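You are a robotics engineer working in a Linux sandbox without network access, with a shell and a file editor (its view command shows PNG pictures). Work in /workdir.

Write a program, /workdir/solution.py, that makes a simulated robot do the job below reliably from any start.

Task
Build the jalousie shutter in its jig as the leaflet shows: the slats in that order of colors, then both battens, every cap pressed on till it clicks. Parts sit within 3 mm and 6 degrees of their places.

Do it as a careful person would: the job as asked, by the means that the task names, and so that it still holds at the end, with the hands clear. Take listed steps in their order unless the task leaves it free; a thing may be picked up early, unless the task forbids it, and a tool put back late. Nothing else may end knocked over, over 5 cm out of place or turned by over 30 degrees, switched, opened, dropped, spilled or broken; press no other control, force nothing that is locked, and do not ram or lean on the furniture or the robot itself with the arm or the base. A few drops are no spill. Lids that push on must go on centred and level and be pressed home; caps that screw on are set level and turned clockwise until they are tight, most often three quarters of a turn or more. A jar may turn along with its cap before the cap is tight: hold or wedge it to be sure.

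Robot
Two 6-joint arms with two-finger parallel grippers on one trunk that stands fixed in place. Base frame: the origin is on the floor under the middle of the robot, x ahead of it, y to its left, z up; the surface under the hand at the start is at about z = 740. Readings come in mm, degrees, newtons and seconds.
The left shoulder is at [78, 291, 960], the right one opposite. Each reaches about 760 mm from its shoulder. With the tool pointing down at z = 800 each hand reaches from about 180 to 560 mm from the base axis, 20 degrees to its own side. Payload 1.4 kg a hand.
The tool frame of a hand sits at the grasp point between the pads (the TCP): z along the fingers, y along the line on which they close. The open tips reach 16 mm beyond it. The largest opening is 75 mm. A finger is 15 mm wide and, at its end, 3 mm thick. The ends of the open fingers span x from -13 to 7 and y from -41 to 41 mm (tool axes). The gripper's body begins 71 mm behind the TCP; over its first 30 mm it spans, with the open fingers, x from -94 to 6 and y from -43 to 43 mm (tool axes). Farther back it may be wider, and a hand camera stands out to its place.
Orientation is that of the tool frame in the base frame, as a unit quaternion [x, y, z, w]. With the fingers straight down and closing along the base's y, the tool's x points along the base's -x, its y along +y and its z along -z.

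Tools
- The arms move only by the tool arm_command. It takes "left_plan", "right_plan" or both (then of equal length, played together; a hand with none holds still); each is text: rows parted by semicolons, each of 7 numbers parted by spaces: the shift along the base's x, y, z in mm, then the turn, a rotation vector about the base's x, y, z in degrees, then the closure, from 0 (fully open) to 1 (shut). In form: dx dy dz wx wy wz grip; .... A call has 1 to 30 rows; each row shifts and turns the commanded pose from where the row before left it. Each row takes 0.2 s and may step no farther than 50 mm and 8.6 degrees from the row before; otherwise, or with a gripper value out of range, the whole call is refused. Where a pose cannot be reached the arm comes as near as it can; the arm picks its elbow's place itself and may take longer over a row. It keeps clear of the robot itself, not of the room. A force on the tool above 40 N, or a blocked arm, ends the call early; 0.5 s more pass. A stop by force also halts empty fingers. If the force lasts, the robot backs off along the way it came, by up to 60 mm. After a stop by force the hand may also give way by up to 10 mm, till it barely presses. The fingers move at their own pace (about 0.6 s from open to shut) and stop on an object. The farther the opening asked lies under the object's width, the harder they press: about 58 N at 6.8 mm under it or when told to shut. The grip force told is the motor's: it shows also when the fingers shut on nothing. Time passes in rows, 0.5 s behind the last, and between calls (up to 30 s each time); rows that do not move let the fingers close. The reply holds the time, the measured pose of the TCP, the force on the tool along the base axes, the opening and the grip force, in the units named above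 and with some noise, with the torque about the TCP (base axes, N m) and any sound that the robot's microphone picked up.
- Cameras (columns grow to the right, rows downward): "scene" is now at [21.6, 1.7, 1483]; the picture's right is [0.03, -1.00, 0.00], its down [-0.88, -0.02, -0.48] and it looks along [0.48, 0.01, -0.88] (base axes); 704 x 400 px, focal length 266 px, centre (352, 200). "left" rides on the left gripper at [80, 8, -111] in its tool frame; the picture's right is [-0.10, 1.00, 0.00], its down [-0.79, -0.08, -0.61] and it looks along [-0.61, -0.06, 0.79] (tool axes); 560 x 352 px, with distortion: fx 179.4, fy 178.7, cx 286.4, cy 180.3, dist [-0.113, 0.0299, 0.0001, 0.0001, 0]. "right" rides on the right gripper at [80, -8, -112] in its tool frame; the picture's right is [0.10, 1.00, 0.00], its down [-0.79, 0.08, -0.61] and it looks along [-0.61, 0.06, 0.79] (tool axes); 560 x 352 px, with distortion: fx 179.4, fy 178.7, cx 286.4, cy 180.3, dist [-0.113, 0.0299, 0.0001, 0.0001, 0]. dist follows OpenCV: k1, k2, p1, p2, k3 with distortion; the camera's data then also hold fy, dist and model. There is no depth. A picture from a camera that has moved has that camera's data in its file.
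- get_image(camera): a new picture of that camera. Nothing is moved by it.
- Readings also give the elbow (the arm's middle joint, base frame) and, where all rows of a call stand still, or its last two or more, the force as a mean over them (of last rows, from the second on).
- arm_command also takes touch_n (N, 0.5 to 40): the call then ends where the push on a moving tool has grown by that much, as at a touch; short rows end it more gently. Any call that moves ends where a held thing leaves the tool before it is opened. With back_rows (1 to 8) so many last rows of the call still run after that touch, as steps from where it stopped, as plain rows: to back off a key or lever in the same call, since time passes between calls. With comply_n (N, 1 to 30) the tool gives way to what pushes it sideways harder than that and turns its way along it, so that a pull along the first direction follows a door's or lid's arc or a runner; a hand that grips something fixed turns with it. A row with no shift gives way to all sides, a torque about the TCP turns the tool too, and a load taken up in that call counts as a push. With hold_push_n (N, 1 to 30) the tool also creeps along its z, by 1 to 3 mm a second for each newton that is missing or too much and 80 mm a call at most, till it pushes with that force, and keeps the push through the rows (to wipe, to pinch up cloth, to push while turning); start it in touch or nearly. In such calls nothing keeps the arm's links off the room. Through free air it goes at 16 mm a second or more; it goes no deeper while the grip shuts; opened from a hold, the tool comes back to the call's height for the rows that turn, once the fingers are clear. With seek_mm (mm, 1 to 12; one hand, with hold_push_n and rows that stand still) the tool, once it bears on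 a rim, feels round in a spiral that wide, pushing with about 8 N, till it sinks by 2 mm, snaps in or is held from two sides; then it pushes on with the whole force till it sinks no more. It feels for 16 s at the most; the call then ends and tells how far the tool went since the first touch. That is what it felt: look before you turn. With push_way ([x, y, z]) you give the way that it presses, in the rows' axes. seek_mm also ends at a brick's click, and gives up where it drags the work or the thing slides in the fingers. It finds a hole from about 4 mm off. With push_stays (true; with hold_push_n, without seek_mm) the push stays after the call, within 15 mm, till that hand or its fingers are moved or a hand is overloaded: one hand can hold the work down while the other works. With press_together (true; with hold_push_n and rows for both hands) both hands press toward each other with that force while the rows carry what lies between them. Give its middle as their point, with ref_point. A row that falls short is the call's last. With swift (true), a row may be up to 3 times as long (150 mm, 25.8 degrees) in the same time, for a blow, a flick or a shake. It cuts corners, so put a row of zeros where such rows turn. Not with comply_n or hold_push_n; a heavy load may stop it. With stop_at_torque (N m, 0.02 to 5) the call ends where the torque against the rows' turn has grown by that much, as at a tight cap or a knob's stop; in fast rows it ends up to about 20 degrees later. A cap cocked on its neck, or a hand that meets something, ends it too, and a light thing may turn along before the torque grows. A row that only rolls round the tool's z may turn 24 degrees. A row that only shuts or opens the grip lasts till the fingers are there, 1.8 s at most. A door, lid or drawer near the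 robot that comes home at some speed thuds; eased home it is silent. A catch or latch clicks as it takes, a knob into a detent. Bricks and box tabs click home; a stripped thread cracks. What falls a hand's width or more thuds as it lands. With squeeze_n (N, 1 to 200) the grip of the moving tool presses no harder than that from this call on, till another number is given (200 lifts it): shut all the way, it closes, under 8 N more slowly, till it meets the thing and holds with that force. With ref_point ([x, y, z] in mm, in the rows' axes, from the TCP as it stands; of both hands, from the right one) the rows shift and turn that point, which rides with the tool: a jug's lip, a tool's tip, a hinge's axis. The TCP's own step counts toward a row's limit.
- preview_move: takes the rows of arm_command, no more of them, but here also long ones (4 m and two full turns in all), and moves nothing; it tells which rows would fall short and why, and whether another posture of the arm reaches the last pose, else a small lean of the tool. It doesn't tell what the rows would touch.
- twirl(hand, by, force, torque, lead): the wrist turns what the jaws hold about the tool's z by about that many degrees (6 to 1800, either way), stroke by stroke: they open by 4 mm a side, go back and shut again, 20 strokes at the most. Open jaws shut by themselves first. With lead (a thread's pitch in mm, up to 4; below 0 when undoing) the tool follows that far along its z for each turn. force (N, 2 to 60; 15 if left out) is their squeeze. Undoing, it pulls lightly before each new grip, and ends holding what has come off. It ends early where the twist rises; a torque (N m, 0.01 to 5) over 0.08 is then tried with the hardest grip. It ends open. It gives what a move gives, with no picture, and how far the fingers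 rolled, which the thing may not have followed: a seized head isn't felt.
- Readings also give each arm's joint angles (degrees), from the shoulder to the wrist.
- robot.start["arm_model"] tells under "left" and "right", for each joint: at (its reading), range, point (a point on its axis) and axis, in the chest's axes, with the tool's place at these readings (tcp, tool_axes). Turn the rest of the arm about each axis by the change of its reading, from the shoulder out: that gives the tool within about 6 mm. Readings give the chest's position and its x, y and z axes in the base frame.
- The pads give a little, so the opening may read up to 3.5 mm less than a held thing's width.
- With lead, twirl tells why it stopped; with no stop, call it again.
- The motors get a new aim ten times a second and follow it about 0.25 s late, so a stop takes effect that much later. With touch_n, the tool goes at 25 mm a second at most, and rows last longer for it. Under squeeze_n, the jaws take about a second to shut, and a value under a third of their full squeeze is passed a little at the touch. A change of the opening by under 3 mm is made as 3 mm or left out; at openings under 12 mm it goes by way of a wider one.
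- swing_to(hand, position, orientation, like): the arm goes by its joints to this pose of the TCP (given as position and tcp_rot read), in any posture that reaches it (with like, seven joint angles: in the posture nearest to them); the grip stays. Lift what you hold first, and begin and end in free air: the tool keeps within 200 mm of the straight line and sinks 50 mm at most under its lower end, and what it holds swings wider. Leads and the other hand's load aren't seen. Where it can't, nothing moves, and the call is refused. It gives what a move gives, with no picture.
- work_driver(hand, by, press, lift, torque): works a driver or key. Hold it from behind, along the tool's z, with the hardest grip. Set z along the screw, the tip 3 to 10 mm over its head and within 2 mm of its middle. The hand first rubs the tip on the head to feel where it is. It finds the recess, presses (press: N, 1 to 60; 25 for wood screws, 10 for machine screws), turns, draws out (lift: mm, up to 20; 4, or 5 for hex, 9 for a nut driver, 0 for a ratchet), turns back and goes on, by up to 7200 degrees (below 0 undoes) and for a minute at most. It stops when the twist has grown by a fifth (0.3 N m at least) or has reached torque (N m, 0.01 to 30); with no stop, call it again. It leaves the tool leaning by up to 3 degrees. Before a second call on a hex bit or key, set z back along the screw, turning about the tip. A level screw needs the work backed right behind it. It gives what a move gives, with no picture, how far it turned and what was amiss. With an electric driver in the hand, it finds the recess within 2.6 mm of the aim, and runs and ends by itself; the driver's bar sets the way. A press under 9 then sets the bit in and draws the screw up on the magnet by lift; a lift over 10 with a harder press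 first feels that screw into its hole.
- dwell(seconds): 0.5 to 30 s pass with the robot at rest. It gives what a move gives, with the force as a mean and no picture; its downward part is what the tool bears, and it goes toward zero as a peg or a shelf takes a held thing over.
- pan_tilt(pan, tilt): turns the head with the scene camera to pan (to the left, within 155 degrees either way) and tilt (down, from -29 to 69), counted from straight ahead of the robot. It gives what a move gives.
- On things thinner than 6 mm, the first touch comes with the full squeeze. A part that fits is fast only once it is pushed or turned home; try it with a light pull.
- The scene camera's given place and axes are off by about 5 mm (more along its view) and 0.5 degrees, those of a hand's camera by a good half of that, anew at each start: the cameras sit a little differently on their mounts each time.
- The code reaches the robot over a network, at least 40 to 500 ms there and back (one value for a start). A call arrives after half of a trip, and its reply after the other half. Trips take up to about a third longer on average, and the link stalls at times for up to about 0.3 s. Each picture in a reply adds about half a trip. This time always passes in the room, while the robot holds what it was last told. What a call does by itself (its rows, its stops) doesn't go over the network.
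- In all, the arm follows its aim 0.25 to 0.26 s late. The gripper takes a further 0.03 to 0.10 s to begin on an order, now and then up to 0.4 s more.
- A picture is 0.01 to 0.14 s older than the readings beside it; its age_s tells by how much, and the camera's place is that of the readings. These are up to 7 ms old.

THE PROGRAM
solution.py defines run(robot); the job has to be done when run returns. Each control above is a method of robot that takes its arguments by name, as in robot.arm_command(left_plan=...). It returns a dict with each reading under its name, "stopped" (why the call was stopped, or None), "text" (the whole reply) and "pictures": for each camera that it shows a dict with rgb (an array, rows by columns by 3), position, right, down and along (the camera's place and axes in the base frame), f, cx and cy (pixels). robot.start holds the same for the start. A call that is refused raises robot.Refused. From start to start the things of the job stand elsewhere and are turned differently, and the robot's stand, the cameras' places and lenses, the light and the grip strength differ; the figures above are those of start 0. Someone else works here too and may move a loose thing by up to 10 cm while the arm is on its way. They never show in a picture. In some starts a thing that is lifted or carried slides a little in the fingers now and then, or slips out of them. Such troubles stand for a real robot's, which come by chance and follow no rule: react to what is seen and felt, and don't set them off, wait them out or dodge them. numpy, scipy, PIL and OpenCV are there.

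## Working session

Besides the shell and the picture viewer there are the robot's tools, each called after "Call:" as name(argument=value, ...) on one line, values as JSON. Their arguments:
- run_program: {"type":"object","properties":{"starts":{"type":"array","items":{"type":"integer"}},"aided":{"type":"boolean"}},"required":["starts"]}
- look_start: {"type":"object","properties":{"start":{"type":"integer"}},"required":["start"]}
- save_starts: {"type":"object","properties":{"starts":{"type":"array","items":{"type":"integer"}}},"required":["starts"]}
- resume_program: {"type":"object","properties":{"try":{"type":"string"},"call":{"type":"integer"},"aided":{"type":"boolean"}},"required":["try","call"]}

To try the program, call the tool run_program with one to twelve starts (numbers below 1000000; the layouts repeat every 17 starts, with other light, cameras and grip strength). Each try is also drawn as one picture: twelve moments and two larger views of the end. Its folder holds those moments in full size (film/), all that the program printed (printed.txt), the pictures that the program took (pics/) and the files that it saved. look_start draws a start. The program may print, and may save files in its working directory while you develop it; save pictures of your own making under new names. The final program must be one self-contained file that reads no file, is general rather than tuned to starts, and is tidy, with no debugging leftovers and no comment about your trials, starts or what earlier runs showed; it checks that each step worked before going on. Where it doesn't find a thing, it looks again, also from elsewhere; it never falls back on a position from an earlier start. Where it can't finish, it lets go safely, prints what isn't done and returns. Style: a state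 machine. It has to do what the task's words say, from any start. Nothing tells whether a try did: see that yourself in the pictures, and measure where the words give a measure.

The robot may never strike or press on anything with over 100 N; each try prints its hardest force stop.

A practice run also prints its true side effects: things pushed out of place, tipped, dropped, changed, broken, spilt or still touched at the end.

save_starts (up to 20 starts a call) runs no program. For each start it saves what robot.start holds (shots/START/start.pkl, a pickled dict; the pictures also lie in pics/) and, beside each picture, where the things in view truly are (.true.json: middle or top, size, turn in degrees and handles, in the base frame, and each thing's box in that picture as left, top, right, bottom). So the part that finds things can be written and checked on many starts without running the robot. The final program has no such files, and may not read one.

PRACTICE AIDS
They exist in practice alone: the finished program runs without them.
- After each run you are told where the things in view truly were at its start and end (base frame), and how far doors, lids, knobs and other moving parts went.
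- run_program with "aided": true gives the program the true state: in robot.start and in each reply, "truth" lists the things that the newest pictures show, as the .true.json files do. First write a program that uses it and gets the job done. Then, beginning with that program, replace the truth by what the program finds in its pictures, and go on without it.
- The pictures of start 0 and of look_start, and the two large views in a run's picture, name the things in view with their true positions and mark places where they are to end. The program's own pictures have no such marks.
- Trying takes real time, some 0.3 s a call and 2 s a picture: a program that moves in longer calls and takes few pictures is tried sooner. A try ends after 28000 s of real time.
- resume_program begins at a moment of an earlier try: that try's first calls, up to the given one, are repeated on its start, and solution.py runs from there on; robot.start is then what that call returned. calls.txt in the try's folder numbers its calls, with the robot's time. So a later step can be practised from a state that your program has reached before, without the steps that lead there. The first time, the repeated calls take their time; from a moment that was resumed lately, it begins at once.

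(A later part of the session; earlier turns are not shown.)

```bash
cd /workdir; wc -l src/*.py; cp -r src tmp/src_ctx6; cat src/a_geo.py src/b_see.py
```

```text
   280 src/a_geo.py
   235 src/b_see.py
    67 src/base0.py
   381 src/c_kin.py
   155 src/d_survey.py
   452 src/e_plan.py
   606 src/f_job.py
   155 src/z_dev.py
  2331 total
"""Builds the jalousie shutter in its jig: six slats, two battens, four caps.

The shutter frame is the reference for everything. Cameras and parts are located by fitting
the edges of solid models to the pictures, and each arm is calibrated against the frame as
it works. Lengths are in mm, angles in degrees, and poses are 4 x 4 matrices in the base frame.
"""
import contextlib
import copy
import itertools
import re

import cv2
import numpy as np
from scipy.sparse.csgraph import dijkstra
from scipy.spatial import ConvexHull
from scipy.spatial.transform import Rotation

X, Y, Z = 0, 1, 2
TABLE = 740.0


# ---------------------------------------------------------------- poses

def shift(x=0.0, y=0.0, z=0.0):
    offset = np.stack(np.broadcast_arrays(x, y, z), -1)
    pose = np.tile(np.eye(4), offset.shape[:-1] + (1, 1))
    pose[..., :3, 3] = offset
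    return pose


def turn(axis, degrees):
    angle = np.radians(degrees)
    i, j = (axis + 1) % 3, (axis + 2) % 3
    pose = np.tile(np.eye(4), np.shape(angle) + (1, 1))
    pose[..., i, i] = pose[..., j, j] = np.cos(angle)
    pose[..., j, i], pose[..., i, j] = np.sin(angle), -np.sin(angle)
    return pose


def inverse(pose):
    return np.linalg.inv(pose)


def carry(pose, points):
    return points @ np.swapaxes(pose[..., :3, :3], -1, -2) + pose[..., None, :3, 3]


def difference(start, end):
    """The shift and the rotation vector, along the base axes, from one pose to another."""
    rotation = Rotation.from_matrix(end[..., :3, :3] @ np.swapaxes(start[..., :3, :3], -1, -2))
    return np.concatenate([end[..., :3, 3] - start[..., :3, 3], rotation.as_rotvec(degrees=True)], -1)


def moved(pose, step):
    """A pose after a shift and a turn, both along the base axes."""
    step = np.asarray(step, float)
    result = pose.copy()
    result[..., :3, :3] = Rotation.from_rotvec(step[..., 3:], degrees=True).as_matrix() @ pose[..., :3, :3]
    result[..., :3, 3] += step[..., :3]
    return result


def gap(start, end):
    """The distance and the angle between two poses."""
    step = difference(start, end)
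    return norm(step[..., :3]), norm(step[..., 3:])


def norm(vectors):
    return np.linalg.norm(vectors, axis=-1)


def unit(vectors):
    return vectors / (norm(vectors)[..., None] + 1e-9)


def grid(*axes):
    return np.array(list(itertools.product(*axes)), float)


DOWN = turn(Y, 180.0)


# ---------------------------------------------------------------- solids

class Solid:
    """A convex body, given by its corners."""

    def __init__(self, corners):
        hull = ConvexHull(corners)
        self.corners = hull.points[hull.vertices]
        self.middle = (self.corners.min(0) + self.corners.max(0)) / 2
        self.extent = self.corners.max(0) - self.middle
        self.triangles = hull.points[hull.simplices]
        self.planes, face = np.unique(hull.equations.round(5) + 0.0, axis=0, return_inverse=True)
        edges = [(np.delete(hull.simplices[a], k), face[a], face[b])
                 for a, beside in enumerate(hull.neighbors) for k, b in enumerate(beside) if face[a] < face[b]]
        self.edges = hull.points[np.array([edge[0] for edge in edges])]
        self.sides = np.array([edge[1:] for edge in edges])

    def distance(self, points):
        """A lower bound of the distance from each point; negative inside."""
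        heights = self.planes[:, :3] @ np.reshape(points, (-1, 3)).T + self.planes[:, 3:]
        return heights.max(0).reshape(np.shape(points)[:-1])

    def hides(self, points, eye, grown):
        """Tells for each point whether the grown solid lies between it and the eye."""
        height = points @ self.planes[:, :3].T + self.planes[:, 3] - grown
        rise = (eye - points) @ self.planes[:, :3].T + 1e-9
        crossing = -height / rise
        enters = np.where(rise < 0, crossing, 3.0 / norm(eye - points)[:, None]).max(1)
        return enters < np.where(rise > 0, crossing, 1.0).min(1)

    def outline(self, eye, spacing):
        """Rows of point, tangent and inward direction along the silhouette."""
        facing = self.planes[:, :3] @ eye + self.planes[:, 3] > 0
        rims = self.edges[facing[self.sides[:, 0]] != facing[self.sides[:, 1]]]
        return np.array([(point, unit(b - a), self.corners.mean(0) - point)
                         for a, b in rims for point in along(a, b, spacing)]).reshape(-1, 3, 3)

    def skin(self, spacing):
        """Points spread over the surface."""
        points = [self.corners]
        for triangle in self.triangles:
            count = int(norm(triangle - np.roll(triangle, 1, 0)).max() / spacing * 2) + 1
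            shares = np.array([(i, j, count - i - j) for i in range(count + 1) for j in range(count + 1 - i)])
            points.append(shares @ triangle / count)
        points = np.vstack(points)
        first = np.unique((points / spacing).round(), axis=0, return_index=True)[1]
        return points[np.union1d(first, np.arange(len(self.corners)))]


def along(a, b, spacing):
    count = max(1, int(norm(b - a) / spacing + 0.5))
    return a + (b - a) * (np.arange(count)[:, None] + 0.5) / count


def box(xs, ys, zs):
    return Solid(grid(xs, ys, zs))


def lathe(profile, x=0.0, y=0.0, facets=16):
    angles = np.linspace(0, 2 * np.pi, facets, endpoint=False)
    return Solid([(x + r * np.cos(a), y + r * np.sin(a), z) for r, z in profile for a in angles])


class Thing:
    """A rigid thing in the room. One with a colour can be located by its edges."""
    spacing = 6.0

    def __init__(self, solids, pose, colour=None):
        self.solids, self.pose, self.colour = solids, pose, colour

    def edges(self, eye):
        return np.concatenate([solid.outline(eye, self.spacing) for solid in self.solids])

    def place(self):
        return self.pose[:3, 3]


def distance(points, things, far=60.0):
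    """About how far each point is from the nearest thing, up to `far`."""
    flat = np.reshape(points, (-1, 3))
    columns, result = np.ascontiguousarray(flat.T, np.float32), np.full(len(flat), far)
    low, high = columns.min(1, initial=np.inf), columns.max(1, initial=-np.inf)
    for thing in things:
        for solid in thing.solids:
            middle, reach = carry(thing.pose, solid.middle[None])[0], np.abs(thing.pose[:3, :3]) @ solid.extent + far
            if (middle - reach < high).all() and (middle + reach > low).all():
                near = np.flatnonzero((np.abs(columns - middle[:, None].astype(np.float32)) < reach[:, None]).all(0))
                result[near] = np.minimum(result[near], solid.distance(carry(inverse(thing.pose), flat[near])))
    return result.reshape(np.shape(points)[:-1])


# ---------------------------------------------------------------- the kit

FRAME_HALF, FRAME_INSIDE, FRAME_TOP = (98.0, 152.0), (66.7, 122.0), 47.0
GROOVES, GROOVE_SLANT, GROOVE_WIDTH = -105.0 + 36.0 * np.arange(6), 35.0, 7.8
PINS, PIN_RADIUS, PIN_TOP = grid((82.5, -82.5), (-110.0, 110.0)), 2.8, 64.0
SLAT_HALF = np.array([75.0, 3.5, 23.0])
BATTEN_HALF = np.array([152.0, 15.5, 4.5])
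CAP_RADIUS, CAP_HEIGHT = 8.0, 14.0
SLAT_STANDS, HOLDER_PITCH = 31.0, 40.0
SLAT_COLOURS = ('red', 'yellow', 'blue')


class Frame(Thing):
    """The shutter frame, with its origin on the table, x across its rails and y toward its knob."""

    def __init__(self, pose):
        (xo, yo), (xi, yi), top = FRAME_HALF, FRAME_INSIDE, FRAME_TOP
        solids = [box((s * xi, s * xo), (-yo, yo), (0, top)) for s in (1, -1)]
        solids += [box((-xo, xo), (s * yi, s * yo), (0, top)) for s in (1, -1)]
        solids.append(lathe([(10, top), (10, 65)], y=137.0, facets=8))
        super().__init__(solids, pose, 'white')
        up, slope = (0, 0, 1), np.tan(np.radians(GROOVE_SLANT))
        half = GROOVE_WIDTH / 2 / np.cos(np.radians(GROOVE_SLANT))
        lines = [((-xo, -148, top), (-xo, 148, top), (1, 0, 0), up), ((-xo, -115, 0), (-xo, 115, 0), up, (-1, 0, 0))]
        for s in (1, -1):
            lines += [((-94, s * yo, top), (94, s * yo, top), (0, -s, 0), up),
                      ((-63, s * yi, top), (63, s * yi, top), (0, s, 0), up),
                      ((-60, s * yi, 0), (60, s * yi, 0), up, (0, -s, 0)),
                      ((s * xi, -115, 0), (s * xi, 115, 0), up, (-s, 0, 0)),
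                      ((s * xi, 90, top), (s * xi, 118, top), (s, 0, 0), up)]
            lines += [((s * xi, y + 11, top), (s * xi, y + 24, top), (s, 0, 0), up) for y in GROOVES[:-1]]
            lines += [((s * xi, y + w * half + slope * (top - 8), 8), (s * xi, y + w * half + slope * 10, top - 10),
                       (0, w, 0), (-s, 0, 0)) for y in GROOVES for w in (1, -1)]
        self.marks = np.array([(point, unit(b - a), bright, face) for a, b, bright, face in np.array(lines, float)
                               for point in along(a, b, 6.0 if a[Z] + b[Z] else 18.0)])

    def edges(self, eye):
        facing = (unit(eye - self.marks[:, 0]) * self.marks[:, 3]).sum(1) > 0.12
        return self.marks[facing, :3]


class Jig(Thing):
    def __init__(self, pose):
        corners = [box((x * 72, x * 122), (y * 126, y * 176), (0, 12)) for x, y in grid((1, -1), (1, -1))]
        super().__init__(corners, pose)


class Pins(Thing):
    spacing = 2.5

    def __init__(self, pose):
        profile = [(PIN_RADIUS, FRAME_TOP), (PIN_RADIUS, PIN_TOP - 0.6), (PIN_RADIUS - 0.6, PIN_TOP)]
        super().__init__([lathe(profile, x, y, 10) for x, y in PINS], pose, 'brass')


class Slat(Thing):
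    """Its x runs along its length, y through its thickness and z across its width."""
    SOLID = box(*zip(-SLAT_HALF, SLAT_HALF))

    def __init__(self, pose, colour):
        super().__init__([self.SOLID], pose, colour)

    def stands(self):
        return abs(self.pose[Z, Z]) > 0.9


class Holder(Thing):
    """The piece of the holder that a slat stands in."""
    SOLIDS = [box((-45, 45), (-HOLDER_PITCH / 2, HOLDER_PITCH / 2), (-SLAT_STANDS, 22 - SLAT_STANDS))]

    def __init__(self, slat_pose):
        super().__init__(self.SOLIDS, slat_pose)


class Batten(Thing):
    """Its x runs along its length, y across its width and z along its holes."""
    SOLID = box(*zip(-BATTEN_HALF, BATTEN_HALF))

    def __init__(self, pose):
        super().__init__([self.SOLID], pose, 'green')


class Cap(Thing):
    """Its z runs from its mouth to its dome."""
    SOLID = lathe([(CAP_RADIUS, -7), (CAP_RADIUS, 3.6), (6.6, 5.2), (3.5, 6.5), (0.5, 7)])
    spacing = 2.0

    def __init__(self, pose):
        super().__init__([self.SOLID], pose, 'brass')

    def stands(self):
        return self.pose[Z, Z] > 0.9

    def edges(self, eye):
        """From nearby the dome's outline is lost in its glints."""
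        rows = super().edges(eye)
        return rows[(rows[:, 0, Z] < 3.5) | (norm(eye) > 400)]


class Leaflet(Thing):
    """It stands on its lower edge; its y runs to the left and its z up the sheet."""
    LEAN, RAISED = 30.0, 13.0
    SOLIDS = [box((0, 4), (-210, 210), (0, 297))]

    def __init__(self, pose):
        super().__init__(self.SOLIDS, pose, 'white')


# ---------------------------------------------------------------- pictures

# Hue, its tolerance, and the saturation from which a colour counts in full.
HUES = {'red': (3, 12, 0.5), 'yellow': (48, 10, 0.55), 'blue': (218, 22, 0.35), 'green': (143, 20, 0.24),
        'brass': (42, 22, 0.45)}


def sample(image, pixels):
    where = pixels.reshape(len(pixels), -1, 2).astype(np.float32)
    values = cv2.remap(image, where[..., 0], where[..., 1], cv2.INTER_LINEAR, borderMode=cv2.BORDER_REPLICATE)
    return values.reshape(pixels.shape[:-1] + image.shape[2:])


def white_balanced(rgb):
    pixels = rgb[::4, ::4].reshape(-1, 3) + 1
    greys = pixels[(pixels.min(1) > 0.75 * pixels.max(1)) & (pixels.min(1) > 50)]
    return rgb / np.median(greys / greys.mean(1, keepdims=True), 0) if len(greys) > 200 else rgb


class Lens:
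    def __init__(self, picture):
        self.focal = np.array([picture['f'], picture.get('fy', picture['f'])], float)
        self.centre = np.array([picture['cx'], picture['cy']], float)
        self.distortion = np.array(picture.get('dist', np.zeros(5)), float)
        self.size = np.array(picture['rgb'].shape[1::-1])

    def pixels(self, points):
        """Where points, given in the camera's axes, appear."""
        flat = points[..., :2] / np.maximum(points[..., 2:], 1.0)
        square = np.minimum((flat ** 2).sum(-1, keepdims=True), 25.0)
        k1, k2, p1, p2, k3 = self.distortion
        skew = 2 * flat[..., :1] * flat[..., 1:] * (p1, p2) + (square + 2 * flat ** 2) * (p2, p1)
        return (flat * (1 + square * (k1 + square * (k2 + square * k3))) + skew) * self.focal + self.centre

    def rays(self, pixels):
        flat = (np.asarray(pixels, float).reshape(-1, 1, 2) - self.centre) / self.focal
        flat = cv2.undistortPointsIter(flat, np.eye(3), self.distortion, None, None, (cv2.TERM_CRITERIA_COUNT, 30, 0))
        return unit(np.c_[flat[:, 0], np.ones(len(flat))])

    def covers(self, points, border=4):
        pixels = self.pixels(points)
        return (points[..., Z] > 15) & (pixels > border).all(-1) & (pixels < self.size - 1 - border).all(-1)


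def camera_pose(picture):
    pose = shift(*picture['position'])
    axes = np.array([picture['right'], picture['down'], picture['along']], float).T
    pose[:3, :3] = Rotation.from_matrix(axes).as_matrix()
    return pose


def hidden(points, eye, things, grown):
    result = np.zeros(len(points), bool)
    for thing in things:
        back = inverse(thing.pose)
        local, local_eye = carry(back, points), carry(back, eye[None])[0]
        for solid in thing.solids:
            result |= solid.hides(local, local_eye, grown)
    return result


class View:
    """A camera at a pose, the robot's parts that may be in its way, and its picture once it is taken."""

    def __init__(self, lens, pose, robot_parts, rgb=None):
        self.lens, self.pose, self.robot_parts, self.shades = lens, pose, robot_parts, {}
        if rgb is not None:
            self.rgb = white_balanced(np.asarray(rgb, np.float32))
            self.hue, saturation, value = cv2.split(cv2.cvtColor(self.rgb, cv2.COLOR_RGB2HSV))
            self.saturation = saturation * value / (value + 8)

    def shade(self, colour):
        """An image that rises by about one from the surroundings into a thing of this colour."""
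        if colour not in self.shades:
            if colour in ('white', 'black'):
                self.shades[colour] = self.rgb.min(2) / 20 if colour == 'white' else self.rgb.max(2) / -30
            else:
                hue, tolerance, full = HUES[colour]
                off = np.abs((self.hue - hue + 180) % 360 - 180)
                self.shades[colour] = (np.clip((tolerance - off) / 5 + 1, 0, 1)
                                       * np.clip(self.saturation / full * 1.6 - 0.6, 0, 1.3))
        return self.shades[colour]

    def project(self, points):
        return self.lens.pixels(carry(inverse(self.pose), points))

    def on_level(self, pixels, height):
        """Where the rays through these pixels meet a level plane."""
        rays, eye = self.lens.rays(pixels) @ self.pose[:3, :3].T, self.pose[:3, 3]
        return eye + rays * (height - eye[Z]) / np.minimum(rays[:, Z:], -1e-3)

    def shows(self, points, others):
        eye = self.pose[:3, 3]
        return (self.lens.covers(carry(inverse(self.pose), points))
                & ~hidden(points, eye, others, 0.5) & ~hidden(points, eye, self.robot_parts, 1.5))


class Edges:
    """The edge points of a thing that a view should show."""

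    def __init__(self, view, thing, things):
        self.view, self.thing = view, thing
        rows = thing.edges(carry(inverse(thing.pose), view.pose[None, :3, 3])[0])
        points, eye = carry(thing.pose, rows[:, 0]), view.pose[:3, 3]
        rows = rows[view.shows(points, [other for other in things if other is not thing])
                    & ~hidden(points, eye, [thing], -0.2)]
        self.points = carry(thing.pose, rows[:, 0])
        self.pixels = view.project(self.points)
        slopes = np.stack([(view.project(self.points + 0.01 * axis) - self.pixels) * 100 for axis in np.eye(3)], 2)
        tangent, inward = (np.einsum('nij,nj->ni', slopes, rows[:, k] @ thing.pose[:3, :3].T) for k in (1, 2))
        self.tangents = unit(tangent)
        self.normals = self.tangents[:, ::-1] * (-1, 1)
        self.normals *= np.sign((self.normals * inward).sum(1))[:, None]
        self.gradients = np.einsum('ni,nij->nj', self.normals, slopes)
        self.offsets = self.trust = np.zeros(len(rows))

    def slopes(self, mover):
        """How the points move along their normals, in pixels, as the thing or the camera moves."""
        lever = np.cross(self.points - mover.pose[:3, 3], self.gradients) * np.radians(1)
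        return np.c_[self.gradients, lever] * (-1 if mover is self.view else 1)

    def search(self, reach):
        """Finds the picture's edge near each point, along its normal."""
        if not len(self.points):
            return self
        steps = np.arange(-np.ceil(reach) - 3, np.ceil(reach) + 3.1, 0.5)
        pixels = (self.pixels[:, None, None] + self.normals[:, None, None] * steps[:, None, None]
                  + self.tangents[:, None, None] * np.array([-0.8, 0, 0.8])[:, None])
        colours = sample(self.view.rgb, pixels).mean(2)
        shade = sample(self.view.shade(self.thing.colour), pixels).mean(2)
        change = colours[:, 2:] - colours[:, :-2]
        change = norm(change[:, :-2] + 2 * change[:, 1:-1] + change[:, 2:]) / 7
        before, peak, after, steps = change[:, :-2], change[:, 1:-1], change[:, 2:], steps[3:-3]
        trust = np.clip(shade[:, 5:-1] - shade[:, :-6], 0, 1) * np.clip(peak / 8 - 0.25, 0, 1)
        trust *= (peak >= before) & (peak > after)
        best = np.arange(len(trust)), (trust * np.sqrt(peak) * np.exp(-0.5 * (steps / reach) ** 2)).argmax(1)
        bend = np.minimum(before[best] - 2 * peak[best] + after[best], -1e-6)
        self.offsets = steps[best[1]] + np.clip(0.25 * (before[best] - after[best]) / bend, -0.5, 0.5)
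        self.trust = trust[best]
        return self


def spread(mover, sizes, about=None):
    """The covariance of a pose that may be off by these shifts and turns, along the axes of `about`."""
    about = shift(*mover.pose[:3, 3]) if about is None else about
    axes, slopes = about[:3, :3], np.zeros((6, 6))
    slopes[:3, :3] = slopes[3:, 3:] = axes
    slopes[:3, 3:] = np.cross(axes.T, mover.pose[:3, 3] - about[:3, 3]).T * np.radians(1)
    return slopes @ np.diag(np.square(sizes)) @ slopes.T


def blur(mover, pairs, things, covariance):
    """By how many pixels the edges may be off."""
    slopes = np.vstack([Edges(view, thing, things).slopes(mover) for view, thing in pairs])
    return np.sqrt(np.percentile(((slopes @ covariance) * slopes).sum(1), 80)) if len(slopes) else 0.0


class Fit:
    """Moves a thing or a camera until the pictured edges agree with the model's.

    `pairs` lists the views and things to compare, and `covariance` tells how far the pose may be off.
    """
    NOISE = 0.7

    def __init__(self, mover, pairs, things, covariance):
        start, prior = mover.pose, inverse(covariance)
        reach = np.clip(blur(mover, pairs, things, covariance) * 1.5, 2, 8)
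        for radius in [*np.geomspace(reach, 1.5, 2 + int(np.log(reach) * 2.5)), 1.5]:
            self.edges = [Edges(view, thing, things).search(radius) for view, thing in pairs]
            slopes = np.vstack([edges.slopes(mover) for edges in self.edges])
            offsets = np.concatenate([edges.offsets for edges in self.edges])
            trust = np.concatenate([edges.trust for edges in self.edges])
            step, pull = np.zeros(6), prior @ difference(mover.pose, start)
            for _ in range(5):
                weights = trust / (1 + ((offsets - slopes @ step) / (radius / 2.2)) ** 2) ** 2 / self.NOISE ** 2
                self.information = slopes.T @ (slopes * weights[:, None])
                step = np.linalg.solve(self.information + prior, slopes.T @ (weights * offsets) + pull)
            mover.pose = moved(mover.pose, step)
        misses = offsets - slopes @ step
        self.pose, self.pull = mover.pose, slopes.T @ (weights * misses)
        self.count = int(((np.abs(misses) < 0.8) & (trust > 0.25)).sum())
        self.share = self.count / max(len(misses), 1)
        self.covariance = inverse(self.information + prior)


def best_fit(mover, pairs, things, covariance, enough, tries):
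    """Fits from the given pose and, until `enough` of the edges agree, from other likely ones."""
    start, best, chance = mover.pose, None, np.random.default_rng(0)
    for attempt in range(tries):
        mover.pose = moved(start, chance.multivariate_normal(np.zeros(6), covariance) * (attempt > 0))
        fit = Fit(mover, pairs, things, covariance)
        if best is None or fit.count * fit.share > best.count * best.share:
            best = fit
        if best.share >= enough:
            break
    mover.pose = best.pose
    return best


def turn_to_frame(view, frame, things, swing):
    """Turns a camera, by up to `swing` about each axis, to where the frame's edges lie best."""
    edges = Edges(view, frame, things)
    if not len(edges.points):
        return
    light = cv2.GaussianBlur(view.rgb.min(2), (0, 0), 1.5)
    rise = np.dstack([cv2.Sobel(light, cv2.CV_32F, 1, 0), cv2.Sobel(light, cv2.CV_32F, 0, 1)]) / 8
    coarse, fine = np.arange(-swing, swing + 0.1, 1.5), np.arange(-swing, swing + 0.1, 0.6)
    turns = grid(fine, fine, coarse) @ view.pose[:3, :3].T
    flow = np.stack([edges.pixels - view.project(carry(moved(view.pose, np.r_[0, 0, 0, axis]) @ inverse(view.pose),
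                                                       edges.points)) for axis in np.eye(3)])
    scores = []
    for part in np.array_split(turns, 8):
        found = sample(rise, edges.pixels + np.tensordot(part, flow, 1))
        scores.append(np.tanh(((found * edges.normals).sum(2) - np.abs((found * edges.tangents).sum(2))) / 4).sum(1))
    view.pose = moved(view.pose, np.r_[0, 0, 0, turns[np.concatenate(scores).argmax()]])


def sweep(view, thing, things, reach, step, yaws=(0.0,), width=1.2):
    """Slides and turns a thing on the table to where its outline stands out most; tells how much it does."""
    steps = np.arange(-reach, reach + 0.1, step)
    offsets, shade = grid(steps, steps, (0,)), view.shade(thing.colour)
    start, best = thing.pose, (0.0, thing.pose)
    for yaw in yaws:
        thing.pose = moved(start, (0, 0, 0, 0, 0, yaw))
        edges = Edges(view, thing, things)
        few = slice(None, None, len(edges.points) // 70 + 1)
        if len(edges.points) > 5:
            pixels, across = view.project(edges.points[few] + offsets[:, None]), edges.normals[few] * width
            scores = np.clip(sample(shade, pixels + across) - sample(shade, pixels - across), -0.5, 1).mean(1)
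            if scores.max() > best[0]:
                best = scores.max(), shift(*offsets[scores.argmax()]) @ thing.pose
    thing.pose = best[1]
    return best[0]
```

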